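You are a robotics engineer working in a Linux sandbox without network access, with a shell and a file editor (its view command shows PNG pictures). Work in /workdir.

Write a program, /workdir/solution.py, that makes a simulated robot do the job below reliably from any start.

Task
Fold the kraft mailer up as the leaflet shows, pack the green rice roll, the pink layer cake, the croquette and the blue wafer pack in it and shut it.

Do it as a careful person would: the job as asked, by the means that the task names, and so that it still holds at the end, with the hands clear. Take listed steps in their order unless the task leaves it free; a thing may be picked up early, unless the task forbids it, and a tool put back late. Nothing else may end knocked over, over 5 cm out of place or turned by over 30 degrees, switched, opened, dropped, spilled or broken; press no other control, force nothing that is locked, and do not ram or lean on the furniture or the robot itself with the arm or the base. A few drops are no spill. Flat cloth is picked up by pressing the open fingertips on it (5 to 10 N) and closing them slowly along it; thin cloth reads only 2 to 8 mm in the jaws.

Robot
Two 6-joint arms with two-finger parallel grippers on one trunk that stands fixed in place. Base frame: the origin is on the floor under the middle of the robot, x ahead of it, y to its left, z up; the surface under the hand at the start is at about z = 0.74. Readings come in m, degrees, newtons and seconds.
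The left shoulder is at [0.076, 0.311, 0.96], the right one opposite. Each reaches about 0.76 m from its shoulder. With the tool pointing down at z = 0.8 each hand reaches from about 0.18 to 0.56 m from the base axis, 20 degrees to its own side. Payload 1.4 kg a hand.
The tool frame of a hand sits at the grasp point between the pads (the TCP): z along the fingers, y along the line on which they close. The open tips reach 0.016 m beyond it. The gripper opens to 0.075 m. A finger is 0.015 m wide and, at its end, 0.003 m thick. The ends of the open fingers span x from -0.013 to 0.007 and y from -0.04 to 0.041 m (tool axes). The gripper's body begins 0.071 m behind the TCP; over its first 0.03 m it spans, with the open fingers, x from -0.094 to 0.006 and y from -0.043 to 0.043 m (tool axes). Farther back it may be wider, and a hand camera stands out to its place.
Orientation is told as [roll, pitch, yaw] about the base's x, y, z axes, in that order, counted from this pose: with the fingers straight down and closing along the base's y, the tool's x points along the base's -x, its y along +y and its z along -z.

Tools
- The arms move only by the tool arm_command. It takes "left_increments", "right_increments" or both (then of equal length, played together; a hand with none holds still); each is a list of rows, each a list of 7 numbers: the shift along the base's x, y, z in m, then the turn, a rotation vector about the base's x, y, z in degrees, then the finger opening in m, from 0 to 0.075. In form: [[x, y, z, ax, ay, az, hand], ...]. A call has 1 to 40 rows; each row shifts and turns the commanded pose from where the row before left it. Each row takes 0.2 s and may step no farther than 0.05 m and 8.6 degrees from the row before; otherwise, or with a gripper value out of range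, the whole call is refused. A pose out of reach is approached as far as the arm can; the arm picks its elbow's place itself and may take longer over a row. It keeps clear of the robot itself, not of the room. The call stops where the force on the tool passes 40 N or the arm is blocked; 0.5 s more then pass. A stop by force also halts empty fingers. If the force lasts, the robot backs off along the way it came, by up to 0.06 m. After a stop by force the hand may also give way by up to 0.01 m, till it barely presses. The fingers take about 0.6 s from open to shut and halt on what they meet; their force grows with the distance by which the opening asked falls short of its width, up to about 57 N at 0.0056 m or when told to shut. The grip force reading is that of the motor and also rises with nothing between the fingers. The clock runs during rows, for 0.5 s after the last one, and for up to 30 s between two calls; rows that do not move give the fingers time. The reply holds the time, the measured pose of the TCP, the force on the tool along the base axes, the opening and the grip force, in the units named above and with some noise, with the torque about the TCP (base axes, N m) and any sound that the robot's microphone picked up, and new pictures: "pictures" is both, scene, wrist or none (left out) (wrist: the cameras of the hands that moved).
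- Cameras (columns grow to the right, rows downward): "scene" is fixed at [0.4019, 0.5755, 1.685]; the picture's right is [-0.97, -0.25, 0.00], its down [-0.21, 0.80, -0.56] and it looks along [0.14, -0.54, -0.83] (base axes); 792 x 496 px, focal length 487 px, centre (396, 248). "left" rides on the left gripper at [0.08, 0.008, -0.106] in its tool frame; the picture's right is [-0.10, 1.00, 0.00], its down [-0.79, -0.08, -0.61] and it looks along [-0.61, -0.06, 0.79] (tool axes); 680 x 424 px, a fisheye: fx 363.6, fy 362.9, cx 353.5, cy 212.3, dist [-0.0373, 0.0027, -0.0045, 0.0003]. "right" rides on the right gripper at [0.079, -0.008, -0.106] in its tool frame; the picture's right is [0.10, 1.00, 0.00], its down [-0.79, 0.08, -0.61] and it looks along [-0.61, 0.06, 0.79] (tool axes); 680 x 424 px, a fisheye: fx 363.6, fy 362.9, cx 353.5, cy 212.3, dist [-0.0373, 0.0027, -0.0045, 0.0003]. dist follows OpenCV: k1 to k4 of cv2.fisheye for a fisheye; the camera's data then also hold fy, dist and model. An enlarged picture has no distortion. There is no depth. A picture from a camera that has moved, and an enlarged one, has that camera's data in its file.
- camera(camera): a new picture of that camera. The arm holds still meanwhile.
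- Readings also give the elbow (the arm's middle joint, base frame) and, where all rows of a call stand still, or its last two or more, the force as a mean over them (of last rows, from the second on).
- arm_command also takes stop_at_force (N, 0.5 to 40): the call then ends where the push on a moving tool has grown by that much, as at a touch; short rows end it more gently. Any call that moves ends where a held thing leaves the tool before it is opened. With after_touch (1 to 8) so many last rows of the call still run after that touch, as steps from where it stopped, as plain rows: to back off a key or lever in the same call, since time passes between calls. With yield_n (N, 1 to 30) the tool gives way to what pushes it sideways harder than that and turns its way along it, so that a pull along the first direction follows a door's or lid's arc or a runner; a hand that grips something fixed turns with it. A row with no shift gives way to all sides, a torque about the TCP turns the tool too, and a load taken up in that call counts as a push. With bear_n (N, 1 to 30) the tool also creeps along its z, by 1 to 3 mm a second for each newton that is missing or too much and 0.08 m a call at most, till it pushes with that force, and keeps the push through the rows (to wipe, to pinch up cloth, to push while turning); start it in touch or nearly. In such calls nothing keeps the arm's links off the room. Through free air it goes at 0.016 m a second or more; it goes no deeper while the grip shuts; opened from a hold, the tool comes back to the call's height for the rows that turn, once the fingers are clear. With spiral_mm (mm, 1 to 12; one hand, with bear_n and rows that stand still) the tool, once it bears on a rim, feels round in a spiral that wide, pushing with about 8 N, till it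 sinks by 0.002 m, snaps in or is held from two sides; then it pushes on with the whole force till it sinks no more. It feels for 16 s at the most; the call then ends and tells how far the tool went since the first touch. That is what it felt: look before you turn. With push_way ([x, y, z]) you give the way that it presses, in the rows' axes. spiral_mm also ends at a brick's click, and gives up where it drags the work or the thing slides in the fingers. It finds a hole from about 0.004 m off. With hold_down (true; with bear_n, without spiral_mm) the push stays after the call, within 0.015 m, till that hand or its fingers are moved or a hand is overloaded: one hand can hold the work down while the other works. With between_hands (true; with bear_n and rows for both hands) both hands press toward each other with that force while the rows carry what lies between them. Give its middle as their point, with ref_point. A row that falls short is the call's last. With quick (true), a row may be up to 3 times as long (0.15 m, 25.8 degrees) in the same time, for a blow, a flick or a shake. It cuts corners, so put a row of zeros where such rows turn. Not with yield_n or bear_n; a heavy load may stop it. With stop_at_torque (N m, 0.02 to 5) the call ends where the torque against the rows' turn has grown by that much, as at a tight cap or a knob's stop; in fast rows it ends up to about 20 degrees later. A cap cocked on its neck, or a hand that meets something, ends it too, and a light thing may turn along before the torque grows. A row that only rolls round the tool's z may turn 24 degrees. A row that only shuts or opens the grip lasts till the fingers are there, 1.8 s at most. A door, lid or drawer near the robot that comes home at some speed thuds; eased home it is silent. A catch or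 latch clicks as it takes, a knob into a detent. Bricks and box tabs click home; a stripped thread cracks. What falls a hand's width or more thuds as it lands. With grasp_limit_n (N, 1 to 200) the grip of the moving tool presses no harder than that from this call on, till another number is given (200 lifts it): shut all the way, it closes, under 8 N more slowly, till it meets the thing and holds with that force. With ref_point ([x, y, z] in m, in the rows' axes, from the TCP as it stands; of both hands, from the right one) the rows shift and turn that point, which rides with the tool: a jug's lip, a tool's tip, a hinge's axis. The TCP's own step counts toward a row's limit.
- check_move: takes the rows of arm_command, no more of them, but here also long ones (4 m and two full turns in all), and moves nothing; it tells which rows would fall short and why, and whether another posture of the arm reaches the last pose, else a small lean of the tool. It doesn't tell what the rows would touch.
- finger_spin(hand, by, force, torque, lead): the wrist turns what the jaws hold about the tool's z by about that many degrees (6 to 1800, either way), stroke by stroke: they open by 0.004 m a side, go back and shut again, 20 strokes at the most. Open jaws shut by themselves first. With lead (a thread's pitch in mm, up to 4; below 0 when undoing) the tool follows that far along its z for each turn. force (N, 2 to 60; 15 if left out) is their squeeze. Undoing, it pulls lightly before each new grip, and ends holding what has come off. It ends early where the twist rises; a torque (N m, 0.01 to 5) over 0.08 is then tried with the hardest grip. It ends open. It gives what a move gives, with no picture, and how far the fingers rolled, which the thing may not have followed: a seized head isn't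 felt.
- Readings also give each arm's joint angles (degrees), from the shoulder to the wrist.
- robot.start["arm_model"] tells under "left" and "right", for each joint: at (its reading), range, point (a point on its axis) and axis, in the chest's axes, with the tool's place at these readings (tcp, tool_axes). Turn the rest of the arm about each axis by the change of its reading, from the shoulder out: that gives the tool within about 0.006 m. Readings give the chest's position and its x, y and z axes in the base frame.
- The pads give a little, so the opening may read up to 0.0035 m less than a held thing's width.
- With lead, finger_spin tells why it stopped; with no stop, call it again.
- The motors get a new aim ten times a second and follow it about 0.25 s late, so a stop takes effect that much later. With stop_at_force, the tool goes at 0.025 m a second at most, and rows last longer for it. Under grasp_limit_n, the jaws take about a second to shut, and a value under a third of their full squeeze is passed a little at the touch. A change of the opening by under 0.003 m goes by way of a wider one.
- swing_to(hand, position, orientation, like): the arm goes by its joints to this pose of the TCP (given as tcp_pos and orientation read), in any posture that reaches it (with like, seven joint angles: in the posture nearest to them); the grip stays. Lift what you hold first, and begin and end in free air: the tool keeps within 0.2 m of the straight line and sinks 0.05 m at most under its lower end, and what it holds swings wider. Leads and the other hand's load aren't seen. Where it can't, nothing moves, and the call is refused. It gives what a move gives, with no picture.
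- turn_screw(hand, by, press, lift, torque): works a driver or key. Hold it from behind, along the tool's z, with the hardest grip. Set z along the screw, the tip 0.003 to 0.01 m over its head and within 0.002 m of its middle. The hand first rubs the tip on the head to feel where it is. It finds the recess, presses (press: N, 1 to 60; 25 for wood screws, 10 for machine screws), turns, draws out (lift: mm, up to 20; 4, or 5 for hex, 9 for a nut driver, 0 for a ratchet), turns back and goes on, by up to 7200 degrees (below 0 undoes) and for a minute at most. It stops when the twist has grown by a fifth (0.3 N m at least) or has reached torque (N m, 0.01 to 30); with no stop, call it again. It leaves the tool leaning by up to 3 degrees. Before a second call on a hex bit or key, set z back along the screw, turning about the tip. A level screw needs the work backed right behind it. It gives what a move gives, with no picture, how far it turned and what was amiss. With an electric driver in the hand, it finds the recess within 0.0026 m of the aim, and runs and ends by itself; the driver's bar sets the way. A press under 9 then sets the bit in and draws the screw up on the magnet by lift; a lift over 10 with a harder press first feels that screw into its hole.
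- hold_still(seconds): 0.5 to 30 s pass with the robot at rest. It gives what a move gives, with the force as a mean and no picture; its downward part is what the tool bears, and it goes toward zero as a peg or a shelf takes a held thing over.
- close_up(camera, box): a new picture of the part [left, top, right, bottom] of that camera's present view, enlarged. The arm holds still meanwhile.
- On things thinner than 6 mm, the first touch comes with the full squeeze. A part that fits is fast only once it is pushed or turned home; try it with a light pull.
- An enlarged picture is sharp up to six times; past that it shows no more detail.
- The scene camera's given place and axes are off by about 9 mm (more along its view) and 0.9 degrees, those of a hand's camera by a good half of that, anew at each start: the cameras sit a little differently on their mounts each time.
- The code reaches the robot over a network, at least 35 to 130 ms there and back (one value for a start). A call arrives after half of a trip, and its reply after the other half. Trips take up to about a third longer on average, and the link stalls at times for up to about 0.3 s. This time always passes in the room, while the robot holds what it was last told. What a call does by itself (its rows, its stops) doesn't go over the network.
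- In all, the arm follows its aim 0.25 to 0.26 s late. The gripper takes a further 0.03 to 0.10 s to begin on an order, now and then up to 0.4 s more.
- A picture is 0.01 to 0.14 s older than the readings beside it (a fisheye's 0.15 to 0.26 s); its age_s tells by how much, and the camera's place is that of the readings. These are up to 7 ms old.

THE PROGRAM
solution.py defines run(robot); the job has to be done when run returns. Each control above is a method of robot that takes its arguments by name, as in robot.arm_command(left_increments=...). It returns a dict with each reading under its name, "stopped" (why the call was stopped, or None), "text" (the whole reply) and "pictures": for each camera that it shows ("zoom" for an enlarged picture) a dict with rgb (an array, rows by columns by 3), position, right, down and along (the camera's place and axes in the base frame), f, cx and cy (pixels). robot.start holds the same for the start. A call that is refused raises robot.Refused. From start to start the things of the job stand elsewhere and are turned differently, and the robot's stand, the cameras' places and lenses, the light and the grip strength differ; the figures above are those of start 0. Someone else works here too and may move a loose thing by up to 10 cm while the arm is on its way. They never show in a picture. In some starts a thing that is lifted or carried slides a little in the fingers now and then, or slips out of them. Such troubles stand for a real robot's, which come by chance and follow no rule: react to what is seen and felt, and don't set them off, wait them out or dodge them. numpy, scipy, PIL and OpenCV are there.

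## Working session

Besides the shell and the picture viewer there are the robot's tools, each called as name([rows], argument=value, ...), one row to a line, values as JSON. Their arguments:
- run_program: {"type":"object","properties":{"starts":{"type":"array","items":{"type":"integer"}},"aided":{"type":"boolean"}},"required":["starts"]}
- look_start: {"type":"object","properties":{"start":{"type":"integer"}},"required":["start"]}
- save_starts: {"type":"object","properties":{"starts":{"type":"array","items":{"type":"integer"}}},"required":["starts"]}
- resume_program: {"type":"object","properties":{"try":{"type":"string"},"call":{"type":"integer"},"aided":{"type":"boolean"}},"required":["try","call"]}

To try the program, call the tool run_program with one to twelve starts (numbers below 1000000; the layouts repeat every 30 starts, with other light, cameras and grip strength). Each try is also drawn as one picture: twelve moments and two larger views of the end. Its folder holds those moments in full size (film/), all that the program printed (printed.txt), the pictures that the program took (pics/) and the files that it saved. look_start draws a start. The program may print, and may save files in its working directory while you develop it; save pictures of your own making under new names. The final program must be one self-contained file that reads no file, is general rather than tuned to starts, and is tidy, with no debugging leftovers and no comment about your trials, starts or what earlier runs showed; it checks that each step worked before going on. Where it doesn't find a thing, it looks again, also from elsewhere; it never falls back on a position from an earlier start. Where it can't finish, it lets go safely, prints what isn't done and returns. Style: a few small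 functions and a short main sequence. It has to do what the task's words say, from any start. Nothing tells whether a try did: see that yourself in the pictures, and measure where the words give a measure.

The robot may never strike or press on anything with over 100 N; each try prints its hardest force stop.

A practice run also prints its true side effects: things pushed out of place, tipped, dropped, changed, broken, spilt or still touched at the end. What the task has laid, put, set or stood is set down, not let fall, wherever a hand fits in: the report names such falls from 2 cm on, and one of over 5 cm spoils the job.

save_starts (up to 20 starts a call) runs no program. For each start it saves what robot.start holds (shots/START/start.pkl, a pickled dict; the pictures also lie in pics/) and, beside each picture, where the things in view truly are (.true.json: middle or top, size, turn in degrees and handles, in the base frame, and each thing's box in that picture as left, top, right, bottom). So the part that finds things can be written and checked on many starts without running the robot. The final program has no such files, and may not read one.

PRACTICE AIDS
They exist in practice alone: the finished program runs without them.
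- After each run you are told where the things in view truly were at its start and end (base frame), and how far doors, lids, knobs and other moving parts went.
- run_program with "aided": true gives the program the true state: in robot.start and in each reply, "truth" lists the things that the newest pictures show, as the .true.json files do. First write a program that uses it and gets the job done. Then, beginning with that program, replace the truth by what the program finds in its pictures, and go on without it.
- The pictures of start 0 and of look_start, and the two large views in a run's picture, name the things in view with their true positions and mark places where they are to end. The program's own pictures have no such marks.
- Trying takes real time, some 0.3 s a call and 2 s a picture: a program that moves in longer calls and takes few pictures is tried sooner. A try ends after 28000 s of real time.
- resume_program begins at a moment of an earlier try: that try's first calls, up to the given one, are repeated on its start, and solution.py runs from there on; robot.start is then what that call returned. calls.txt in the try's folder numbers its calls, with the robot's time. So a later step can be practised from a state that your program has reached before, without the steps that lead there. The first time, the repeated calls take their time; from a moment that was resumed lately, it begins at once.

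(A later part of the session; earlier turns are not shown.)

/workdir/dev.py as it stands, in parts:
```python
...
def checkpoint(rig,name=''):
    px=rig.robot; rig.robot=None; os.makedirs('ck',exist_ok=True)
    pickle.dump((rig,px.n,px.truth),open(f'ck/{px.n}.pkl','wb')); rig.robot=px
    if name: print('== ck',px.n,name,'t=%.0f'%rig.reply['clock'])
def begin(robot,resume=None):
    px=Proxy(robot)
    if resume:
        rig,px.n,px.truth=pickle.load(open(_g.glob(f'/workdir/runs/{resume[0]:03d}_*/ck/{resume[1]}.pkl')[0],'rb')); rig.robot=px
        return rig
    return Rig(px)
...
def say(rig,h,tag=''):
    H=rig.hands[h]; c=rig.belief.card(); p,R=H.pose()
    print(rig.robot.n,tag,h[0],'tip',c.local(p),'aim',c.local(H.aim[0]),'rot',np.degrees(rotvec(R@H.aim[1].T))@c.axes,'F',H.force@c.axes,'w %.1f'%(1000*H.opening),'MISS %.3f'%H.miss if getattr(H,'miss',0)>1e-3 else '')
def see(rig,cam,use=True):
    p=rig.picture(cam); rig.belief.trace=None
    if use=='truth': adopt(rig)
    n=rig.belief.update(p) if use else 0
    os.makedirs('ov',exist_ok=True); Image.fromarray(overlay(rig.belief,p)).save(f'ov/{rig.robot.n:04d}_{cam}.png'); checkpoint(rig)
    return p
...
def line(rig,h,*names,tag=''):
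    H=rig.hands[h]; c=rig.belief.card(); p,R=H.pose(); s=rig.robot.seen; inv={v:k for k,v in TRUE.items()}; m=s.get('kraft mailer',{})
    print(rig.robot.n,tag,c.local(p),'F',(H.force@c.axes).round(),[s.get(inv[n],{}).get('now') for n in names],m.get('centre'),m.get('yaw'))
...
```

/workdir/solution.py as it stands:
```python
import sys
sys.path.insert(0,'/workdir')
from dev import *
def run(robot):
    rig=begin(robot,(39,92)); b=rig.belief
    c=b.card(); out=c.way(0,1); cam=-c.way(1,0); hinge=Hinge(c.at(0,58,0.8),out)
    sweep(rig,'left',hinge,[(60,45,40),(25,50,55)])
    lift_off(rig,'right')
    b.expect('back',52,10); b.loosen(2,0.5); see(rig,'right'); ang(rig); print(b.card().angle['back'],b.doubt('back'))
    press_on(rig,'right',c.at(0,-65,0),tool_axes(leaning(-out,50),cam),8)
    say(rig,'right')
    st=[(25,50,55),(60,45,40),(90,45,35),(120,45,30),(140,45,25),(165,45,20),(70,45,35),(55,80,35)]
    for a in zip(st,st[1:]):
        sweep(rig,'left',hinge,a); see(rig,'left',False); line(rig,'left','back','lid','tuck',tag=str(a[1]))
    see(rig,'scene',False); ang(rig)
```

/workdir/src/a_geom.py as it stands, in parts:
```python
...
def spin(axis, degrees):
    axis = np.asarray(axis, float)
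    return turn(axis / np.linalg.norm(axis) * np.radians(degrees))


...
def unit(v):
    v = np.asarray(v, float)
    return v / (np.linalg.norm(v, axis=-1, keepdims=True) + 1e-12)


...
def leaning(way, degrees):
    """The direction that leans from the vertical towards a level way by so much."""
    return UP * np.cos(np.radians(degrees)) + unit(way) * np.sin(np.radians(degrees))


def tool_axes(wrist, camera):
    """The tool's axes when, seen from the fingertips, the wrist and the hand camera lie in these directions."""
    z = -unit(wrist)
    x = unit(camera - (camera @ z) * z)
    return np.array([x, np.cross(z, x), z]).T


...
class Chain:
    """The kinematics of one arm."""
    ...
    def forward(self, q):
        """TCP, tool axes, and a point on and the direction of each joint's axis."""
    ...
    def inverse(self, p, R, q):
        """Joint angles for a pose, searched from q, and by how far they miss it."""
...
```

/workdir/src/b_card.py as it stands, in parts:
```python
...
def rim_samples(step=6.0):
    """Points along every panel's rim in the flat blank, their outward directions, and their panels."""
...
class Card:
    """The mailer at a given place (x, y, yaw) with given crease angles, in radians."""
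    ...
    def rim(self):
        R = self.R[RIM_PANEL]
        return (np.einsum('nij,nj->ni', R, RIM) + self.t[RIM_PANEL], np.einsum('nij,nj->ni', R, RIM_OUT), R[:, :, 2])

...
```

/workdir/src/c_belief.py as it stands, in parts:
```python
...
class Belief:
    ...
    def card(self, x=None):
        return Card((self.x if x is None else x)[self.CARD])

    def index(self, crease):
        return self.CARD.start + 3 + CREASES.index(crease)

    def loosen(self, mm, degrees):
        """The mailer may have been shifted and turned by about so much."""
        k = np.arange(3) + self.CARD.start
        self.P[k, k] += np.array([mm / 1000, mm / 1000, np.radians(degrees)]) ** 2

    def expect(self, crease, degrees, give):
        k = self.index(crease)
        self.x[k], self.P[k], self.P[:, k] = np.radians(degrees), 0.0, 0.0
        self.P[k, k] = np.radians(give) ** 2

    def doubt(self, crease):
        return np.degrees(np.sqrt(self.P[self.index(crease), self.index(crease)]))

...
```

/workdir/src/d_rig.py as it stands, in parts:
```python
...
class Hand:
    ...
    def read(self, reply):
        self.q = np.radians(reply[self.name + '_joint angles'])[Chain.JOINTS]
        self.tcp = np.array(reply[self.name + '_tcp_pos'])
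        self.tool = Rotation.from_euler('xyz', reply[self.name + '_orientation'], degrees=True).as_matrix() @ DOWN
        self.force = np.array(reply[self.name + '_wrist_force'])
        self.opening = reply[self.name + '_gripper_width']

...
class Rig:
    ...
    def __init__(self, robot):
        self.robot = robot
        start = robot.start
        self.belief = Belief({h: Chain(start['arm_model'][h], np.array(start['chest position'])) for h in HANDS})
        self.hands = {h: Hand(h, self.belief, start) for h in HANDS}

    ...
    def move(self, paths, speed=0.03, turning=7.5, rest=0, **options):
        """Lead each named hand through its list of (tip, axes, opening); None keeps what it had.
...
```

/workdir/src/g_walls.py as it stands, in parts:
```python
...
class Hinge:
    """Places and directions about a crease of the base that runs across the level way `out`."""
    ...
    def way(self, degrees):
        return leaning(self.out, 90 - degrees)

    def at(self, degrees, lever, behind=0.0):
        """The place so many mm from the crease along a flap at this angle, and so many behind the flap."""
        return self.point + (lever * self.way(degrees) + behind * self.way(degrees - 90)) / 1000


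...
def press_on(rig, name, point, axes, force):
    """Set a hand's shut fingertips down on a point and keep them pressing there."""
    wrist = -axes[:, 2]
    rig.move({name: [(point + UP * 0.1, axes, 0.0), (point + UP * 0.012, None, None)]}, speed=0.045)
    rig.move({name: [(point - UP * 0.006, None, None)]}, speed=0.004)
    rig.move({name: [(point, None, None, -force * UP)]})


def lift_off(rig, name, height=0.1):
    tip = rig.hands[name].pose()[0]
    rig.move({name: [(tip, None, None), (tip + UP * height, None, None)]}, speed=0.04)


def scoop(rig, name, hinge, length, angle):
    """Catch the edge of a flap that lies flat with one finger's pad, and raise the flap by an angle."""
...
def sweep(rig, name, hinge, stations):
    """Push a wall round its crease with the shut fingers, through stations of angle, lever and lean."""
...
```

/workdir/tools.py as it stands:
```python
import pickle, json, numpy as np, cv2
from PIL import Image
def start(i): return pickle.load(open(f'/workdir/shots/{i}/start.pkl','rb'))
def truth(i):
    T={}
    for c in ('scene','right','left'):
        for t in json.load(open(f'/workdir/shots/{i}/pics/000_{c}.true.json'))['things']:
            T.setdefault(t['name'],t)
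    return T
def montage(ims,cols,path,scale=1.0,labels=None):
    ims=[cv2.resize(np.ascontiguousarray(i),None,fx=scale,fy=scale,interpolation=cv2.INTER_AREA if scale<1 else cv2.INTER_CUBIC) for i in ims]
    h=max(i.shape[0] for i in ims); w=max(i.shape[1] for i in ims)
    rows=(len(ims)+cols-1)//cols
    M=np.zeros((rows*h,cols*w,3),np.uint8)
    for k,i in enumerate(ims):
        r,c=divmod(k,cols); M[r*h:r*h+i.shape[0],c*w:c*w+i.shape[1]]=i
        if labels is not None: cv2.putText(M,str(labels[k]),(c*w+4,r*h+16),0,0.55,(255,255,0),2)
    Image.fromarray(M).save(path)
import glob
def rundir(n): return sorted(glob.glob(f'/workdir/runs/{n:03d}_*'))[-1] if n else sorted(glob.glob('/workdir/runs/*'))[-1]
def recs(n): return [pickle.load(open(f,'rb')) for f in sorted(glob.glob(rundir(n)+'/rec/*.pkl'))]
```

resume_program(try="039_start15", call=92, aided=true)

```text
start 15: the program ran to its end; ended at 156 s after 21 calls; force stops 0; side effects: order box front is still touched; order box flap is still touched; picture: runs/040_start15/film.png
truly, at the start (base frame, m): kraft mailer middle [0.432, 0.083, 0.741], turned -72.0 degrees; green rice roll middle [0.443, 0.393, 0.754], turned -84.0 degrees; kraft mailer inside top [0.436, 0.085, 0.742], turned -72.0 degrees; pink layer cake middle [0.523, 0.396, 0.754], turned -93.0 degrees; croquette middle [0.41, -0.343, 0.754], turned 159.0 degrees; blue wafer pack middle [0.385, -0.419, 0.753], turned 168.0 degrees; kraft mailer left outer wall middle [0.394, 0.2, 0.741], turned to -0.0 degrees (shut 90.0, open 0.0); kraft mailer left front ear middle [0.313, 0.166, 0.741], turned to -0.0 degrees (shut 90.0, open 0.0); kraft mailer left wall top middle [0.384, 0.232, 0.741], turned to 0.0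 degrees (shut 90.0, open 0.0); kraft mailer left inner wall middle [0.374, 0.263, 0.741], turned to 0.0 degrees (shut 90.0, open 0.0); kraft mailer right front ear middle [0.384, -0.053, 0.741], turned to -0.0 degrees (shut 90.0, open 0.0); kraft mailer front wall middle [0.348, 0.056, 0.741], turned to 0.0 degrees (shut 90.0, open 0.0); kraft mailer left back ear middle [0.48, 0.22, 0.741], turned to 0.0 degrees (shut 90.0, open 0.0); kraft mailer back wall middle [0.517, 0.111, 0.741], turned to -0.0 degrees (shut 90.0, open 0.0); kraft mailer right wall top middle [0.48, -0.065, 0.741], turned to 0.0 degrees (shut 90.0, open 0.0); kraft mailer right inner wall middle [0.49, -0.096, 0.741], turned to 0.0 degrees (shut 90.0, open 0.0)
truly, at the end (base frame, m): kraft mailer middle [0.367, -0.121, 0.741], turned -8.0 degrees; green rice roll middle [0.443, 0.393, 0.754], turned -84.0 degrees; kraft mailer inside top [0.367, -0.117, 0.742], turned -8.0 degrees; pink layer cake middle [0.523, 0.396, 0.754], turned -93.0 degrees; croquette middle [0.41, -0.343, 0.754], turned 159.0 degrees; kraft mailer front wall middle [0.363, -0.15, 0.753], turned to 156.9 degrees (shut 90.0, open 0.0); kraft mailer lid middle [0.384, 0.002, 0.84], turned to 1.7 degrees (shut 90.0, open 0.0); kraft mailer tuck flap middle [0.39, 0.047, 0.911], turned to 0.6 degrees (shut 90.0, open 0.0); kraft mailer back wall middle [0.377, -0.046, 0.767], turned to 55.6 degrees (shut 90.0, open 0.0); kraft mailer left front ear middle [0.254, -0.143, 0.769], turned to -43.0 degrees (shut 90.0, open 0.0); kraft mailer left lid wing middle [0.278, 0.017, 0.841], turned to 0.4 degrees (shut 90.0, open 0.0); kraft mailer right front ear middle [0.469, -0.173, 0.769], turned to -43.0 degrees (shut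 90.0, open 0.0); kraft mailer right lid wing middle [0.49, -0.012, 0.841], turned to 0.7 degrees (shut 90.0, open 0.0); kraft mailer left outer wall middle [0.245, -0.104, 0.741], turned to -0.0 degrees (shut 90.0, open 0.0); kraft mailer right outer wall middle [0.489, -0.138, 0.741], turned to 0.0 degrees (shut 90.0, open 0.0); kraft mailer left back ear middle [0.263, -0.031, 0.765], turned to 0.3 degrees (shut 90.0, open 0.0)
truly, parts that move: kraft mailer left outer wall turns from 90 (shut) to 0 (open) degrees: -0 at the start, -0 to -0 on the way, -0 at the end; kraft mailer left front ear turns from 90 (shut) to 0 (open) degrees: -0 at the start, -43 to -0 on the way, -43 at the end; kraft mailer left wall top turns from 90 (shut) to 0 (open) degrees: 0 at the start, -0.1 to 0 on the way, -0.1 at the end; kraft mailer left inner wall turns from 90 (shut) to 0 (open) degrees: 0 at the start, 0 to 0 on the way, 0 at the end; kraft mailer right front ear turns from 90 (shut) to 0 (open) degrees: -0 at the start, -43 to -0 on the way, -43 at the end; kraft mailer front wall turns from 90 (shut) to 0 (open) degrees: 0 at the start, 0 to 156.9 on the way, 156.9 at the end; kraft mailer left back ear turns from 90 (shut) to 0 (open) degrees: 0 at the start, 0 to 0.4 on the way, 0.3 at the end; kraft mailer back wall turns from 90 (shut) to 0 (open) degrees: -0 at the start, -0 to 103.1 on the way, 55.6 at the end
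    T [0.367, -0.072, 0.741] -10.0 0 {'back': 47.2, 'lid': 1.0, 'front': 78.9, 'back ear R': 0.7, 'wing R': 0.8, 'tuck': 0.6, 'front ear R': -5.4, 'front ear L': -5.4}
49.410544037500806 0.8744938537170496
98  r tip [  4.4 -49.2  26.5] aim [ -0.3 -66.3   0. ] rot [ 7.  -0.5  1.8] F [ 0.3  2.9 11. ] w 0.0 
100 (60, 45, 40) [-0.4 71.1 49.7] F [-2.  1. -1.] [60.1, 1.1, 0.6] [0.367, -0.114, 0.741] -7.0
102 (90, 45, 35) [-2.  48.1 56.1] F [-6.  2.  1.] [70.2, 2.2, 0.6] [0.367, -0.116, 0.741] -8.0
104 (120, 45, 30) [-4.6 28.5 41.7] F [-3.  2.  1.] [78.6, 2.9, None] [0.367, -0.118, 0.741] -8.0
106 (140, 45, 25) [-5.4 20.4 27.1] F [-5.  3.  2.] [85.8, 2.9, None] [0.367, -0.118, 0.741] -8.0
108 (165, 45, 20) [-5.5 18.5  4.5] F [-8.  5.  2.] [92.1, 2.9, None] [0.367, -0.118, 0.741] -8.0
110 (70, 45, 35) [-2.4 63.1 49.5] F [-1. -0.  0.] [62.6, 2.5, 0.6] [0.367, -0.12, 0.741] -8.0
112 (55, 80, 35) [-2.2 98.7 68.2] F [-2.  0.  0.] [55.6, 1.7, 0.6] [0.367, -0.12, 0.741] -8.0
    T [0.367, -0.121, 0.741] -8.0 0 {'front': 156.9, 'lid': 1.7, 'tuck': 0.6, 'back': 55.6, 'front ear L': -42.9, 'front ear R': -42.9, 'wing R': 0.7}
```

```bash
cd /workdir; python3 - <<'EOF'
s=open('solution.py').read()
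s=s.replace("begin(robot,(39,92))","begin(robot,(40,95))")
a=s.index("    sweep(rig,'left',hinge,[(60"); b=s.index("    say(rig,'right')")
s=s[:a]+'''    R=tool_axes(leaning(-out,50),cam)
    rig.move({'right':[(c.at(0,-95,100),R,0.0),(c.at(0,-85,10),None,None),(c.at(0,-63,6),None,None)]})
    rig.move({'right':[(c.at(0,-63,-4),None,None)]},speed=0.004)
    rig.move({'right':[(c.at(0,-63,0),None,None,-8*UP)]})
'''+s[b:]
open('solution.py','w').write(s)
EOF
ls runs/040_start15/ck
```

```text
100.pkl
102.pkl
104.pkl
106.pkl
108.pkl
110.pkl
112.pkl
113.pkl
92.pkl
93.pkl
95.pkl
96.pkl
97.pkl
98.pkl
```

resume_program(try="040_start15", call=95, aided=true)

```text
start 15: the program ran to its end; ended at 156 s after 18 calls; force stops 0; side effects: order box front is still touched; order box lid is still touched; picture: runs/041_start15/film.png
truly, at the start (base frame, m): kraft mailer middle [0.432, 0.083, 0.741], turned -72.0 degrees; green rice roll middle [0.443, 0.393, 0.754], turned -84.0 degrees; kraft mailer inside top [0.436, 0.085, 0.742], turned -72.0 degrees; pink layer cake middle [0.523, 0.396, 0.754], turned -93.0 degrees; croquette middle [0.41, -0.343, 0.754], turned 159.0 degrees; blue wafer pack middle [0.385, -0.419, 0.753], turned 168.0 degrees; kraft mailer left outer wall middle [0.394, 0.2, 0.741], turned to -0.0 degrees (shut 90.0, open 0.0); kraft mailer left front ear middle [0.313, 0.166, 0.741], turned to -0.0 degrees (shut 90.0, open 0.0); kraft mailer left wall top middle [0.384, 0.232, 0.741], turned to 0.0 degrees (shut 90.0, open 0.0); kraft mailer left inner wall middle [0.374, 0.263, 0.741], turned to 0.0 degrees (shut 90.0, open 0.0); kraft mailer right front ear middle [0.384, -0.053, 0.741], turned to -0.0 degrees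 (shut 90.0, open 0.0); kraft mailer front wall middle [0.348, 0.056, 0.741], turned to 0.0 degrees (shut 90.0, open 0.0); kraft mailer left back ear middle [0.48, 0.22, 0.741], turned to 0.0 degrees (shut 90.0, open 0.0); kraft mailer back wall middle [0.517, 0.111, 0.741], turned to -0.0 degrees (shut 90.0, open 0.0); kraft mailer right wall top middle [0.48, -0.065, 0.741], turned to 0.0 degrees (shut 90.0, open 0.0); kraft mailer right inner wall middle [0.49, -0.096, 0.741], turned to 0.0 degrees (shut 90.0, open 0.0)
truly, at the end (base frame, m): kraft mailer middle [0.367, -0.072, 0.746], turned -13.0 degrees; green rice roll middle [0.443, 0.393, 0.754], turned -84.0 degrees; pink layer cake middle [0.523, 0.396, 0.754], turned -93.0 degrees; croquette middle [0.41, -0.343, 0.754], turned 159.0 degrees; kraft mailer front wall middle [0.352, -0.136, 0.77], turned to 78.6 degrees (shut 90.0, open 0.0); kraft mailer lid middle [0.391, 0.031, 0.859], turned to 1.4 degrees (shut 90.0, open 0.0); kraft mailer back wall middle [0.383, -0.003, 0.779], turned to 60.7 degrees (shut 90.0, open 0.0); kraft mailer left lid wing middle [0.287, 0.056, 0.86], turned to 0.4 degrees (shut 90.0, open 0.0); kraft mailer tuck flap middle [0.399, 0.064, 0.937], turned to 0.6 degrees (shut 90.0, open 0.0); kraft mailer left front ear middle [0.24, -0.112, 0.769], turned to -5.4 degrees (shut 90.0, open 0.0); kraft mailer right lid wing middle [0.496, 0.007, 0.86], turned to 0.8 degrees (shut 90.0, open 0.0); kraft mailer left back ear middle [0.271, 0.023, 0.777], turned to 0.3 degrees (shut 90.0, open 0.0); kraft mailer right back ear middle [0.495, -0.03, 0.777], turned to 0.7 degrees (shut 90.0, open 0.0); kraft mailer left outer wall middle [0.247, -0.044, 0.746], turned to -0.0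 degrees (shut 90.0, open 0.0); kraft mailer left wall top middle [0.215, -0.036, 0.746], turned to -0.1 degrees (shut 90.0, open 0.0); kraft mailer left inner wall middle [0.183, -0.029, 0.746], turned to -0.1 degrees (shut 90.0, open 0.0)
truly, parts that move: kraft mailer left outer wall turns from 90 (shut) to 0 (open) degrees: -0 at the start, -0 to -0 on the way, -0 at the end; kraft mailer left front ear turns from 90 (shut) to 0 (open) degrees: -0 at the start, -5.4 to -0 on the way, -5.4 at the end; kraft mailer left wall top turns from 90 (shut) to 0 (open) degrees: 0 at the start, -0.1 to 0 on the way, -0.1 at the end; kraft mailer left inner wall turns from 90 (shut) to 0 (open) degrees: 0 at the start, -0.1 to 0 on the way, -0.1 at the end; kraft mailer right front ear turns from 90 (shut) to 0 (open) degrees: -0 at the start, -5.4 to -0 on the way, -5.4 at the end; kraft mailer front wall turns from 90 (shut) to 0 (open) degrees: 0 at the start, 0 to 79 on the way, 78.6 at the end; kraft mailer left back ear turns from 90 (shut) to 0 (open) degrees: 0 at the start, 0 to 0.4 on the way, 0.3 at the end; kraft mailer back wall turns from 90 (shut) to 0 (open) degrees: -0 at the start, -0 to 103 on the way, 60.7 at the end
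98  r tip [ -1.6 -64.6  -0.4] aim [  0. -63.   0.] rot [-0.   0.9 -0.4] F [ 1.4 -1.3  6. ] w 0.0 
100 (60, 45, 40) [ 0.2 73.2 49.6] F [-3.  1. -2.] [63.1, 1.1, None] [0.367, -0.072, 0.747] -12.0
102 (90, 45, 35) [-1.1 53.1 56. ] F [-2.  3.  3.] [70.7, 0.1, None] [0.366, -0.073, 0.756] -11.0
104 (120, 45, 30) [-3.6 48.8 36.2] F [-4.  7.  2.] [73.5, 0.0, None] [0.365, -0.073, 0.756] -10.0
106 (140, 45, 25) [-4.6 49.9 17.7] F [-3.  7.  2.] [91.1, 0.9, None] [0.364, -0.072, 0.747] -10.0
108 (165, 45, 20) [-5.3 49.2  5.5] F [-3.  9.  4.] [103.0, 1.7, None] [0.364, -0.072, 0.741] -10.0
110 (70, 45, 35) [-1.5 64.9 49.8] F [ 2. -1. -0.] [60.5, 1.4, None] [0.367, -0.073, 0.754] -13.0
112 (55, 80, 35) [ -2.3 101.   68.2] F [-4.  1. -0.] [60.7, 1.4, 0.6] [0.367, -0.072, 0.746] -13.0
    T [0.367, -0.072, 0.746] -13.0 5 {'front': 78.6, 'lid': 1.4, 'back': 60.7, 'front ear R': -5.4, 'tuck': 0.6, 'front ear L': -5.4, 'wing R': 0.8, 'back ear R': 0.7}
```

```bash
cd /workdir; cat > chk.py <<'EOF'
"""offline clearance and reach checks (development only)"""
from dev import *
from tools import start
S0=start(15)
CH={h:Chain(S0['arm_model'][h],np.array(S0['chest position'])) for h in HANDS}
def grid(step=3):
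    P,K=[],[]
    us=np.arange(-222,223,step); vs=np.arange(-120,293,step)
    for u in us:
        for v in vs:
            k=PANEL_MAP[int((v+300)*2),int((u+300)*2)]
            if k>=0: P.append((u/1000,v/1000,0)); K.append(k)
    r=rim_samples(3.0)
    return np.vstack([P,r[0]]),np.r_[K,r[2]]
GP,GK=grid()
def mk(x=0.39,y=0.0,yaw=-90,**a):
    ang=[a.get(n.replace(' ','_'),a.get(n[:-2].replace(' ','_') if n[-2]==' ' else n,0)) for n in CREASES]
    return Card(np.r_[x,y,np.radians(yaw),np.radians(ang)])
def cloud(c): return np.einsum('nij,nj->ni',c.R[GK],GP)+c.t[GK]
def box(p,lo,hi):
    d=np.maximum(np.array(lo)-p,p-np.array(hi)); return np.where(d.max(1)>0,np.linalg.norm(np.maximum(d,0),axis=1),d.max(1))
def sdf(P,tip,R,w):
    """mm from the points to the hand's parts"""
    p=(P-tip)@R*1000; p[:,2]*=-1; x,y,h=p.T; w=w*1000
    t=np.interp(h,[0,25,45,65],[3,6.5,14,20]); xb=np.interp(h,[0,25,45,62],[-7,-32,-62,-93]); ay=np.abs(y)-w/2
    d=np.stack([-h,h-72,x-7,(xb-x)*0.65,-ay,ay-t],1); f=np.where(d.max(1)>0,np.linalg.norm(np.maximum(d,0),axis=1),d.max(1))
    return dict(finger=f,palm=box(p,(-94,-45,72),(6,45,117)),body=box(p,(-78,-34,117),(-10,34,230)),cam=box(p,(50,-25,108),(112,25,155)))
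def lowest(tip,R,w):
    pts=[(x,y,-h) for x in(-94,6) for y in(-45,45) for h in(72,117)]+[(x,y,-h) for x in(50,112) for y in(-25,25) for h in(108,155)]+[(-93,s*(w*500+20),-62) for s in(-1,1)]
    return 1000*((np.array(pts)/1000@R.T+tip)[:,2].min()-TABLE)
def clear(c,tip,R,w,skip=(),P=None):
    P=cloud(c) if P is None else P; D=sdf(P,tip,R,w); best=(lowest(tip,R,w),'table','')
    for part,d in D.items():
        if part=='finger': d=np.where(np.isin(GK,[NAMES.index(s) for s in skip]),99,d)
        i=d.argmin()
        if d[i]<best[0]: best=(d[i],NAMES[GK[i]],part)
    return best
def ik(h,tip,R,q=None):
    ch=CH[h]; q,m=ch.inverse(tip-TIP*R[:,2],R,ch.zero if q is None else q); P=ch.forward(q)[2]
    return q,m,np.linalg.norm(P[3]-P[1]),P[4]
def rep(h,c,tip,R,w,skip=(),q=None):
    q,m,d,wr=ik(h,tip,R,q); cl=clear(c,tip,R,w,skip)
    return 'clear %.0f %s/%s | miss %.3f q %s reach %.3f wrist %s'%(*cl,m,np.degrees(q).round().astype(int),d,(wr*1000).round().astype(int))
if __name__=='__main__':
    ch=CH['right']; p,R,P,A=ch.forward(ch.zero); print(((P-p)@R*1000).round(),np.degrees(ch.limits).round())
EOF
python3 chk.py
cat > tmp/ear.py <<'EOF'
import sys; sys.path.insert(0,'/workdir')
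from chk import *
import itertools
for ear,sv in (('back ear R',1),('front ear R',-1)):
  for camw in ('in','out'):
    res=[]
    for al,be,ga,z in itertools.product((15,25,35,45),(-10,0,10,20,30),(-30,-15,0,15,30),(22,30)):
        worst=(99,)
        for phi in (-5,30,60,90,120,155):
            c=mk(front=90,back=86,**{ear.replace(' ','_'):max(phi,0)},**({'back_ear_R':85} if sv<0 else {}))
            r=38; a=np.radians(phi); off=3+4*np.sin(a)
            tip=c.at(89.4+r*np.cos(a)+off*np.sin(a),sv*(58-r*np.sin(a)+off*np.cos(a))+2*(sv>0),z)
            wr=unit(UP+np.tan(np.radians(al))*c.way(1,0)+np.tan(np.radians(be))*c.way(0,-1))
            R=tool_axes(wr,spin(UP,ga)@c.way(-1 if camw=='in' else 1,0))
            cl=clear(c,tip,R,0,(ear,))+(phi,)
            if cl[0]<worst[0]: worst=cl
        res.append((round(worst[0]),al,be,ga,z,worst[1:]))
    res.sort(reverse=True); print(ear,camw)
    for r in res[:5]: print('  ',r)
EOF
time python3 tmp/ear.py
```

```text
[[ 248. -171.   30.]
 [ 231. -160.  -10.]
 [ 173. -126. -266.]
 [ -44.    0. -240.]
 [ -78.   20. -166.]
 [ -44.   -0. -131.]] [[-148.  173.]
 [ -88.  118.]
 [   2.  175.]
 [ -88.   88.]
 [   2.  178.]
 [-118.  118.]]
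back ear R in
   (11, 25, 30, 0, 30, ('wing R', 'palm', 155))
   (8, 35, 30, 0, 30, ('wing R', 'palm', 155))
   (8, 35, 30, -15, 30, ('front ear R', 'palm', 120))
   (7, 35, 30, 0, 22, ('front ear R', 'palm', 120))
   (6, 25, 30, 0, 22, ('front ear R', 'palm', 90))
back ear R out
   (8, 45, 20, 30, 30, ('wing R', 'palm', -5))
   (5, 45, 30, 0, 30, ('wing R', 'palm', -5))
   (5, 35, 30, 15, 30, ('wing R', 'palm', -5))
   (4, 45, 30, 15, 30, ('front ear R', 'palm', 120))
   (4, 45, 30, 0, 22, ('wing R', 'palm', -5))
front ear R in
   (16, 25, -10, 15, 30, ('front', 'finger', 155))
   (15, 35, -10, 15, 30, ('front', 'finger', 155))
   (15, 15, -10, 15, 30, ('wing R', 'palm', 120))
   (15, 15, -10, 0, 30, ('front', 'finger', 155))
   (14, 25, -10, 0, 30, ('front', 'finger', 155))
front ear R out
   (16, 25, -10, 0, 30, ('front', 'finger', 155))
   (14, 35, -10, 0, 30, ('front', 'finger', 155))
   (14, 25, -10, 0, 22, ('front', 'finger', 155))
   (13, 45, -10, 0, 30, ('front', 'finger', 155))
   (12, 45, -10, 0, 22, ('front', 'finger', 155))
real	1m4.058s
user	0m57.159s
sys	0m6.794s
```

```bash
cd /workdir; cat > tmp/ear.py <<'EOF'
import sys; sys.path.insert(0,'/workdir')
import chk
from chk import *
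import itertools
keep=np.isin(GK,[NAMES.index(n) for n in ('front','back','lid','tuck','wing R','front ear R','back ear R')])&(GP[:,0]>-0.02)&(np.random.rand(len(GK))<0.35)
chk.GP,chk.GK=GP[keep],GK[keep]
ear,sv=(('back ear R',1),('front ear R',-1))[int(sys.argv[1])]
PH=(-5,45,90,120,155)
C={phi:mk(front=90,back=86,**{ear.replace(' ','_'):max(phi,0)},**({'back_ear_R':85} if sv<0 else {})) for phi in PH}
CL={phi:chk.cloud(c) for phi,c in C.items()}
for ga in range(-180,180,30):
    res=[]
    for al,be in itertools.product((15,25,35,45,55),(-10,0,10,20,30,40)):
        row=[];poses=[]
        for phi in PH:
            c=C[phi]; r=38; a=np.radians(phi); off=3+4*np.sin(a); z=30
            tip=c.at(89.4+r*np.cos(a)+off*np.sin(a),sv*(58-r*np.sin(a)+off*np.cos(a))+2*(sv>0),z)
            wr=unit(UP+np.tan(np.radians(al))*c.way(1,0)+np.tan(np.radians(be))*c.way(0,-1))
            R=tool_axes(wr,spin(UP,ga)@c.way(0,-1)); poses.append((tip,R))
            row.append(round(clear(c,tip,R,0,(ear,),CL[phi])[0]))
        res.append((min(row),al,be,row,poses))
    res.sort(key=lambda r:-r[0])
    for r in res[:1]:
        I=[ik('right',*p) for p in r[4][::2]]
        print(ear,'cam',ga,r[:4],'miss %.3f'%max(i[1] for i in I),'J4,5,6',[np.degrees(i[0][3:]).round().astype(int).tolist() for i in I[::2]],'reach %.3f'%max(i[2] for i in I),'wx %.2f'%min(i[3][0] for i in I))
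EOF
(python3 tmp/ear.py 0 > tmp/e0.txt &  python3 tmp/ear.py 1 > tmp/e1.txt; wait); cat tmp/e0.txt tmp/e1.txt
```

```text
back ear R cam -180 (9, 55, -10, [25, 24, 23, 11, 9]) miss 0.269 J4,5,6 [[31, 35, 118], [7, 35, 118]] reach 0.345 wx 0.41
back ear R cam -150 (8, 55, -10, [17, 17, 17, 8, 8]) miss 0.203 J4,5,6 [[33, 35, 118], [9, 35, 118]] reach 0.358 wx 0.42
back ear R cam -120 (-1, 25, 20, [0, 10, 15, 5, -1]) miss 0.100 J4,5,6 [[-5, 71, 118], [-10, 76, 118]] reach 0.277 wx 0.37
back ear R cam -90 (11, 25, 30, [13, 25, 11, 11, 11]) miss 0.000 J4,5,6 [[-18, 74, 100], [-21, 81, 111]] reach 0.265 wx 0.37
back ear R cam -60 (2, 15, 40, [9, 21, 2, 4, 4]) miss 0.000 J4,5,6 [[-28, 90, 81], [-26, 99, 91]] reach 0.252 wx 0.34
back ear R cam -30 (-4, 15, 40, [0, 15, 12, 9, -4]) miss 0.000 J4,5,6 [[-23, 91, 57], [-21, 99, 67]] reach 0.267 wx 0.35
back ear R cam 0 (-8, 25, 40, [-8, 0, 7, 5, -7]) miss 0.000 J4,5,6 [[-24, 82, 29], [-24, 91, 38]] reach 0.269 wx 0.36
back ear R cam 30 (-11, 35, 40, [-11, -1, 7, 4, -7]) miss 0.000 J4,5,6 [[-27, 73, -2], [-29, 82, 7]] reach 0.266 wx 0.36
back ear R cam 60 (-2, 25, 40, [-2, 16, 4, 1, 12]) miss 0.000 J4,5,6 [[-26, 88, -41], [-23, 97, -32]] reach 0.275 wx 0.33
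back ear R cam 90 (5, 45, 30, [5, 25, 13, 12, 11]) miss 0.000 J4,5,6 [[-23, 58, -74], [-30, 67, -63]] reach 0.258 wx 0.36
back ear R cam 120 (8, 45, 20, [8, 24, 16, 9, 9]) miss 0.000 J4,5,6 [[-11, 52, -106], [-21, 60, -93]] reach 0.272 wx 0.37
back ear R cam 150 (8, 45, 10, [9, 19, 11, 10, 8]) miss 0.070 J4,5,6 [[2, 48, -118], [-10, 53, -118]] reach 0.292 wx 0.38
front ear R cam -180 (-4, 55, -10, [34, 32, 20, 10, -4]) miss 0.288 J4,5,6 [[9, 35, 118], [-13, 35, 118]] reach 0.247 wx 0.32
front ear R cam -150 (-4, 35, 10, [33, 24, -1, -1, -4]) miss 0.247 J4,5,6 [[-18, 58, 118], [-22, 63, 118]] reach 0.201 wx 0.29
front ear R cam -120 (-1, 25, 0, [31, 23, 8, 11, -1]) miss 0.114 J4,5,6 [[11, 66, 118], [10, 67, 118]] reach 0.271 wx 0.34
front ear R cam -90 (16, 15, -10, [31, 32, 21, 22, 16]) miss 0.000 J4,5,6 [[34, 73, 106], [37, 72, 117]] reach 0.346 wx 0.39
front ear R cam -60 (11, 35, -10, [25, 25, 20, 11, 12]) miss 0.000 J4,5,6 [[27, 54, 62], [24, 54, 75]] reach 0.348 wx 0.41
front ear R cam -30 (4, 55, 10, [17, 17, 14, 7, 4]) miss 0.000 J4,5,6 [[-5, 36, 30], [-18, 40, 49]] reach 0.292 wx 0.39
front ear R cam 0 (5, 55, 20, [33, 33, 11, 8, 5]) miss 0.000 J4,5,6 [[-20, 38, 22], [-30, 45, 39]] reach 0.263 wx 0.37
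front ear R cam 30 (2, 55, 10, [35, 27, 6, 2, 6]) miss 0.000 J4,5,6 [[-5, 37, -2], [-17, 42, 15]] reach 0.289 wx 0.39
front ear R cam 60 (2, 15, 10, [19, 31, 16, 17, 2]) miss 0.000 J4,5,6 [[14, 83, -27], [19, 85, -20]] reach 0.331 wx 0.35
front ear R cam 90 (16, 15, -10, [16, 26, 21, 22, 17]) miss 0.000 J4,5,6 [[38, 72, -59], [43, 72, -52]] reach 0.388 wx 0.39
front ear R cam 120 (6, 25, -10, [27, 22, 21, 20, 6]) miss 0.000 J4,5,6 [[29, 64, -95], [31, 64, -86]] reach 0.339 wx 0.37
front ear R cam 150 (-3, 35, -10, [35, 26, 19, 7, -3]) miss 0.066 J4,5,6 [[21, 54, -118], [17, 55, -118]] reach 0.294 wx 0.35
```

```bash
cd /workdir; cat >> src/g_walls.py <<'EOF'


def front_grip(card, name, angle, lever=42, behind=0.0, u=58, camera=1, lean=20):
    """Fingertips and axes for pinching the front wall, at this angle, on the hand's own side."""
    own = card.way(-SIDE[name], 0)
    hinge = Hinge(card.at(-SIDE[name] * u, -58, 0.8), card.way(0, -1))
    wrist = hinge.way(angle) + np.tan(np.radians(lean)) * own
    return hinge.at(angle, lever, behind), tool_axes(wrist, camera * own)
EOF
cat > solution.py <<'EOF'
import sys
sys.path.insert(0,'/workdir')
from dev import *
def run(robot):
    rig=begin(robot,(38,31)); b=rig.belief
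    b.loosen(2,0.5); see(rig,'right'); c=b.card(); hinge=Hinge(c.at(30,-58,0.8),c.way(0,-1))
    scoop(rig,'right',hinge,61,70)
    b.expect('front',25,10); b.loosen(2,0.5); see(rig,'right'); ang(rig); print(b.card().angle['front'],b.doubt('front'))
    c=b.card(); out=c.way(0,1); cam=-c.way(1,0)
    rig.move({'right':[(c.at(30,-130,90),None,None)]})
    lift_off(rig,'left')
    rig.move({'left':[(c.at(0,300,90),tool_axes(leaning(out,5),cam),0.04)]},speed=0.045)
    press_on(rig,'right',c.at(0,-28,1.6),tool_axes(leaning(-out,45),cam),20)
    say(rig,'right')
    b.loosen(2,0.5); see(rig,'left'); c=b.card(); hinge=Hinge(c.at(0,58,0.8),c.way(0,1)); ang(rig)
    scoop(rig,'left',hinge,232.7,60)
    b.expect('back',15,10); b.expect('lid',0,3); b.loosen(2,0.5); see(rig,'left'); ang(rig); print(b.card().angle['back'],b.doubt('back'))
    sweep(rig,'left',hinge,[(25,260,55),(8,255,55),(10,210,55),(55,210,55),(70,170,55),(75,45,50),(120,45,30)])
    st=[(120,45,30),(140,45,25),(155,45,20),(170,45,20),(70,45,35),(55,80,45)]
    for a in zip(st,st[1:]):
        sweep(rig,'left',hinge,a); see(rig,'left',False); line(rig,'left','back','lid','tuck',tag=str(a[1]))
    see(rig,'scene',False); ang(rig)
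EOF
```

```text
(no output)
```

resume_program(try="038_start15", call=31, aided=true)

```text
start 15: the program crashed; ended at 64 s after 0 calls; force stops 0; side effects: order box is still touched; picture: runs/042_start15/film.png
truly, at the start (base frame, m): kraft mailer middle [0.432, 0.083, 0.741], turned -72.0 degrees; green rice roll middle [0.443, 0.393, 0.754], turned -84.0 degrees; kraft mailer inside top [0.436, 0.085, 0.742], turned -72.0 degrees; pink layer cake middle [0.523, 0.396, 0.754], turned -93.0 degrees; croquette middle [0.41, -0.343, 0.754], turned 159.0 degrees; blue wafer pack middle [0.385, -0.419, 0.753], turned 168.0 degrees; kraft mailer left outer wall middle [0.394, 0.2, 0.741], turned to -0.0 degrees (shut 90.0, open 0.0); kraft mailer left front ear middle [0.313, 0.166, 0.741], turned to -0.0 degrees (shut 90.0, open 0.0); kraft mailer left wall top middle [0.384, 0.232, 0.741], turned to 0.0 degrees (shut 90.0, open 0.0); kraft mailer left inner wall middle [0.374, 0.263, 0.741], turned to 0.0 degrees (shut 90.0, open 0.0); kraft mailer right front ear middle [0.384, -0.053, 0.741], turned to -0.0 degrees (shut 90.0, open 0.0); kraft mailer front wall middle [0.348, 0.056, 0.741], turned to 0.0 degrees (shut 90.0, open 0.0); kraft mailer left back ear middle [0.48, 0.22, 0.741], turned to 0.0 degrees (shut 90.0, open 0.0); kraft mailer back wall middle [0.517, 0.111, 0.741], turned to -0.0 degrees (shut 90.0, open 0.0); kraft mailer right wall top middle [0.48, -0.065, 0.741], turned to 0.0 degrees (shut 90.0, open 0.0); kraft mailer right inner wall middle [0.49, -0.096, 0.741], turned to 0.0 degrees (shut 90.0, open 0.0)
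truly, at the end (base frame, m): kraft mailer middle [0.367, -0.073, 0.741], turned -10.0 degrees; green rice roll middle [0.443, 0.393, 0.754], turned -84.0 degrees; kraft mailer inside top [0.368, -0.069, 0.742], turned -10.0 degrees; pink layer cake middle [0.523, 0.396, 0.754], turned -93.0 degrees; croquette middle [0.41, -0.343, 0.754], turned 159.0 degrees; blue wafer pack middle [0.385, -0.419, 0.753], turned 168.0 degrees; kraft mailer back wall middle [0.382, 0.015, 0.741], turned to 0.0 degrees (shut 90.0, open 0.0); kraft mailer right outer wall middle [0.488, -0.093, 0.741], turned to 0.0 degrees (shut 90.0, open 0.0); kraft mailer right back ear middle [0.495, -0.006, 0.741], turned to 0.7 degrees (shut 90.0, open 0.0); kraft mailer right wall top middle [0.521, -0.099, 0.741], turned to -0.0 degrees (shut 90.0, open 0.0); kraft mailer front wall middle [0.352, -0.16, 0.741], turned to 0.2 degrees (shut 90.0, open 0.0); kraft mailer right front ear middle [0.466, -0.178, 0.741], turned to 0.3 degrees (shut 90.0, open 0.0); kraft mailer lid middle [0.397, 0.102, 0.741], turned to -0.0 degrees (shut 90.0, open 0.0); kraft mailer right inner wall middle [0.553, -0.105, 0.741], turned to 0.0 degrees (shut 90.0, open 0.0); kraft mailer right lid wing middle [0.503, 0.085, 0.741], turned to 1.0 degrees (shut 90.0, open 0.0); kraft mailer left back ear middle [0.268, 0.033, 0.741], turned to 0.4 degrees (shut 90.0, open 0.0)
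truly, parts that move: kraft mailer left outer wall turns from 90 (shut) to 0 (open) degrees: -0 at the start, -0 to -0 on the way, -0 at the end; kraft mailer left front ear turns from 90 (shut) to 0 (open) degrees: -0 at the start, -0 to -0 on the way, -0 at the end; kraft mailer left wall top turns from 90 (shut) to 0 (open) degrees: 0 at the start, 0 to 0 on the way, 0 at the end; kraft mailer left inner wall turns from 90 (shut) to 0 (open) degrees: 0 at the start, 0 to 0 on the way, 0 at the end; kraft mailer right front ear turns from 90 (shut) to 0 (open) degrees: -0 at the start, -0 to 0.3 on the way, 0.3 at the end; kraft mailer front wall turns from 90 (shut) to 0 (open) degrees: 0 at the start, 0 to 0.2 on the way, 0.2 at the end; kraft mailer left back ear turns from 90 (shut) to 0 (open) degrees: 0 at the start, 0 to 0.4 on the way, 0.4 at the end; kraft mailer back wall turns from 90 (shut) to 0 (open) degrees: -0 at the start, -0 to -0 on the way, 0 at the end
Traceback (most recent call last):
  File "solution.py", line 5, in run
    rig=begin(robot,(38,31)); b=rig.belief
  File "/workdir/dev.py", line 43, in begin
    rig,px.n,px.truth=pickle.load(open(_g.glob(f'/workdir/runs/{resume[0]:03d}_*/ck/{resume[1]}.pkl')[0],'rb')); rig.robot=px
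                                       ~~~~~~~~~~~~~~~~~~~~~~~~~~~~~~~~~~~~~~~~~~~~~~~~~~~~~~~~~~~~~~^^^
IndexError: list index out of range
```

```bash
cd /workdir; cat >> dev.py <<'EOF'
_picture=Rig.picture
def _ckpicture(self,*a,**k):
    if isinstance(self.robot,Proxy) and hasattr(self,'reply'): checkpoint(self)
    return _picture(self,*a,**k)
Rig.picture=_ckpicture
EOF
sed -i "s/begin(robot,(38,31)); b=rig.belief/begin(robot,(38,32)); b=rig.belief/; 0,/b.loosen(2,0.5); see(rig,'right'); c=/s//c=/" solution.py; head -8 solution.py; ls runs/038_start15/ck | head -5
```

```text
import sys
sys.path.insert(0,'/workdir')
from dev import *
def run(robot):
    rig=begin(robot,(38,32)); b=rig.belief
    c=b.card(); hinge=Hinge(c.at(30,-58,0.8),c.way(0,-1))
    scoop(rig,'right',hinge,61,70)
    b.expect('front',25,10); b.loosen(2,0.5); see(rig,'right'); ang(rig); print(b.card().angle['front'],b.doubt('front'))
28.pkl
29.pkl
30.pkl
32.pkl
33.pkl
```

resume_program(try="038_start15", call=32, aided=true)

```text
start 15: the program ran to its end; ended at 118 s after 33 calls; force stops 0; side effects: order box is still touched; picture: runs/043_start15/film.png
truly, at the start (base frame, m): kraft mailer middle [0.432, 0.083, 0.741], turned -72.0 degrees; green rice roll middle [0.443, 0.393, 0.754], turned -84.0 degrees; kraft mailer inside top [0.436, 0.085, 0.742], turned -72.0 degrees; pink layer cake middle [0.523, 0.396, 0.754], turned -93.0 degrees; croquette middle [0.41, -0.343, 0.754], turned 159.0 degrees; blue wafer pack middle [0.385, -0.419, 0.753], turned 168.0 degrees; kraft mailer left outer wall middle [0.394, 0.2, 0.741], turned to -0.0 degrees (shut 90.0, open 0.0); kraft mailer left front ear middle [0.313, 0.166, 0.741], turned to -0.0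 degrees (shut 90.0, open 0.0); kraft mailer left wall top middle [0.384, 0.232, 0.741], turned to 0.0 degrees (shut 90.0, open 0.0); kraft mailer left inner wall middle [0.374, 0.263, 0.741], turned to 0.0 degrees (shut 90.0, open 0.0); kraft mailer right front ear middle [0.384, -0.053, 0.741], turned to -0.0 degrees (shut 90.0, open 0.0); kraft mailer front wall middle [0.348, 0.056, 0.741], turned to 0.0 degrees (shut 90.0, open 0.0); kraft mailer left back ear middle [0.48, 0.22, 0.741], turned to 0.0 degrees (shut 90.0, open 0.0); kraft mailer back wall middle [0.517, 0.111, 0.741], turned to -0.0 degrees (shut 90.0, open 0.0); kraft mailer right wall top middle [0.48, -0.065, 0.741], turned to 0.0 degrees (shut 90.0, open 0.0); kraft mailer right inner wall middle [0.49, -0.096, 0.741], turned to 0.0 degrees (shut 90.0, open 0.0)
truly, at the end (base frame, m): kraft mailer middle [0.369, -0.068, 0.741], turned -9.0 degrees; green rice roll middle [0.443, 0.393, 0.754], turned -84.0 degrees; kraft mailer inside top [0.369, -0.065, 0.742], turned -9.0 degrees; pink layer cake middle [0.523, 0.396, 0.754], turned -93.0 degrees; kraft mailer front wall middle [0.355, -0.151, 0.757], turned to 32.4 degrees (shut 90.0, open 0.0); kraft mailer lid middle [0.382, 0.012, 0.857], turned to -0.2 degrees (shut 90.0, open 0.0); kraft mailer back wall middle [0.379, -0.005, 0.771], turned to 78.5 degrees (shut 90.0, open 0.0); kraft mailer left lid wing middle [0.276, 0.03, 0.859], turned to 0.5 degrees (shut 90.0, open 0.0); kraft mailer right lid wing middle [0.487, -0.005, 0.859], turned to 0.9 degrees (shut 90.0, open 0.0); kraft mailer tuck flap middle [0.384, 0.029, 0.94], turned to 0.8 degrees (shut 90.0, open 0.0); kraft mailer left front ear middle [0.242, -0.132,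 0.757], turned to -0.0 degrees (shut 90.0, open 0.0); kraft mailer right outer wall middle [0.49, -0.088, 0.741], turned to 0.0 degrees (shut 90.0, open 0.0); kraft mailer left back ear middle [0.266, 0.016, 0.769], turned to -6.5 degrees (shut 90.0, open 0.0); kraft mailer left outer wall middle [0.247, -0.049, 0.741], turned to 0.0 degrees (shut 90.0, open 0.0); kraft mailer right back ear middle [0.493, -0.021, 0.769], turned to -6.5 degrees (shut 90.0, open 0.0); kraft mailer left wall top middle [0.214, -0.044, 0.741], turned to -0.1 degrees (shut 90.0, open 0.0)
truly, parts that move: kraft mailer left outer wall turns from 90 (shut) to 0 (open) degrees: -0 at the start, -0 to -0 on the way, 0 at the end; kraft mailer left front ear turns from 90 (shut) to 0 (open) degrees: -0 at the start, -0 to -0 on the way, -0 at the end; kraft mailer left wall top turns from 90 (shut) to 0 (open) degrees: 0 at the start, -0.1 to 0 on the way, -0.1 at the end; kraft mailer left inner wall turns from 90 (shut) to 0 (open) degrees: 0 at the start, 0 to 0 on the way, 0 at the end; kraft mailer right front ear turns from 90 (shut) to 0 (open) degrees: -0 at the start, -0 to 0.3 on the way, 0.3 at the end; kraft mailer front wall turns from 90 (shut) to 0 (open) degrees: 0 at the start, 0 to 72.7 on the way, 32.4 at the end; kraft mailer left back ear turns from 90 (shut) to 0 (open) degrees: 0 at the start, -19.6 to 0.4 on the way, -6.5 at the end; kraft mailer back wall turns from 90 (shut) to 0 (open) degrees: -0 at the start, -0 to 147.1 on the way, 78.5 at the end
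   scoop 0 38
   scoop 1 2
    T [0.367, -0.072, 0.741] -10.0 0 {'front': 33.8, 'back ear R': 0.7, 'wing R': 1.0}
32.56352758728766 0.9329314773963794
46  r tip [  1.  -26.4  -1.6] aim [ -0.  -28.    1.6] rot [ 0.8 -0.1  0.1] F [ 3.2  0.4 14.4] w 0.0 
    T [0.369, -0.068, 0.741] -9.0 0 {'front': 32.4}
   scoop 0 1
    T [0.369, -0.068, 0.741] -9.0 0 {'front': 32.4, 'back': 12.0, 'tuck': 1.2, 'back ear R': 0.7}
11.68246416903137 0.779093901897106
56 (140, 45, 25) [-3.7 18.5 34.7] F [-6.  5.  4.] [138.5, 1.6, None] [0.369, -0.068, 0.741] -9.0
58 (155, 45, 20) [-3.8 15.9 30.7] F [-3.  3.  8.] [143.3, -2.4, None] [0.369, -0.068, 0.741] -9.0
60 (170, 45, 20) [-5.1 14.8 27.3] F [-3.  4. 10.] [147.1, -8.5, None] [0.369, -0.068, 0.741] -9.0
62 (70, 45, 35) [-2.5 63.  50.9] F [ 6. -3. -2.] [82.9, -0.2, None] [0.369, -0.068, 0.741] -9.0
64 (55, 80, 45) [ -2.6 100.   69. ] F [-1. -1.  0.] [78.5, -0.2, 0.8] [0.369, -0.068, 0.741] -9.0
    T [0.369, -0.068, 0.741] -9.0 0 {'front': 32.4, 'back': 78.5, 'wing R': 0.9, 'tuck': 0.8, 'back ear L': -6.5}
```

```bash
cd /workdir; cat > tmp/r.py <<'EOF'
import sys; sys.path.insert(0,'/workdir')
from chk import *
for a in (35,90,118,130):
    c=mk(0.37,-0.07,-9,front=a,back=79); print(a,rep('right',c,*front_grip(c,'right',a,u=40,camera=-1,lean=0),0.0,('front',)))
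for yaw,x,y in ((-50,0.41,-0.03),(-75,0.44,0),(-90,0.44,0),(-90,0.44,0.05),(-90,0.44,-0.05)):
    c=mk(x,y,yaw,front=90,back=79); print(yaw,rep('right',c,*front_grip(c,'right',90,u=40,camera=-1,lean=0),0.0,('front',)))
for a in (60,90):
    c=mk(0.44,0,-90,front=a,back=79,front_ear=85,back_ear=85); print('hold',a,rep('right',c,*front_grip(c,'right',a),0.0,('front',)))
EOF
python3 tmp/r.py
```

```text
35 clear 17 front ear R/finger | miss 0.000 q [ -4  44 115  13  35   9] reach 0.326 wrist [ 454 -324  875]
90 clear 17 front ear R/finger | miss 0.000 q [23 41 91 48 90 32] reach 0.403 wrist [ 480 -125  965]
118 clear 2 tuck/body | miss 0.000 q [ 33  65  53  82 110  46] reach 0.487 wrist [491 -16 926]
130 clear -30 lid/body | miss 0.130 q [ 37  78  30  88 117  53] reach 0.511 wrist [500  27 914]
-50 clear 17 front ear R/finger | miss 0.000 q [25 38 97 45 90 75] reach 0.385 wrist [ 455 -115  965]
-75 clear 17 front ear R/finger | miss 0.000 q [ 31  38  96  46  90 106] reach 0.389 wrist [440 -76 965]
-90 clear 17 front ear R/finger | miss 0.021 q [ 34  36 100  44  90 118] reach 0.376 wrist [415 -62 965]
-90 clear 17 front ear R/finger | miss 0.041 q [ 39  41  90  48  90 118] reach 0.405 wrist [413 -10 965]
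-90 clear 17 front ear R/finger | miss 0.000 q [ 27  31 108  41  90 117] reach 0.351 wrist [ 417 -116  965]
hold 60 clear 17 front ear R/finger | miss 0.000 q [ 47  21 137 -14  96 -51] reach 0.244 wrist [290 -55 961]
hold 90 clear 17 front ear R/finger | miss 0.000 q [ 34  33 104  31  74 -54] reach 0.365 wrist [414 -57 977]
```

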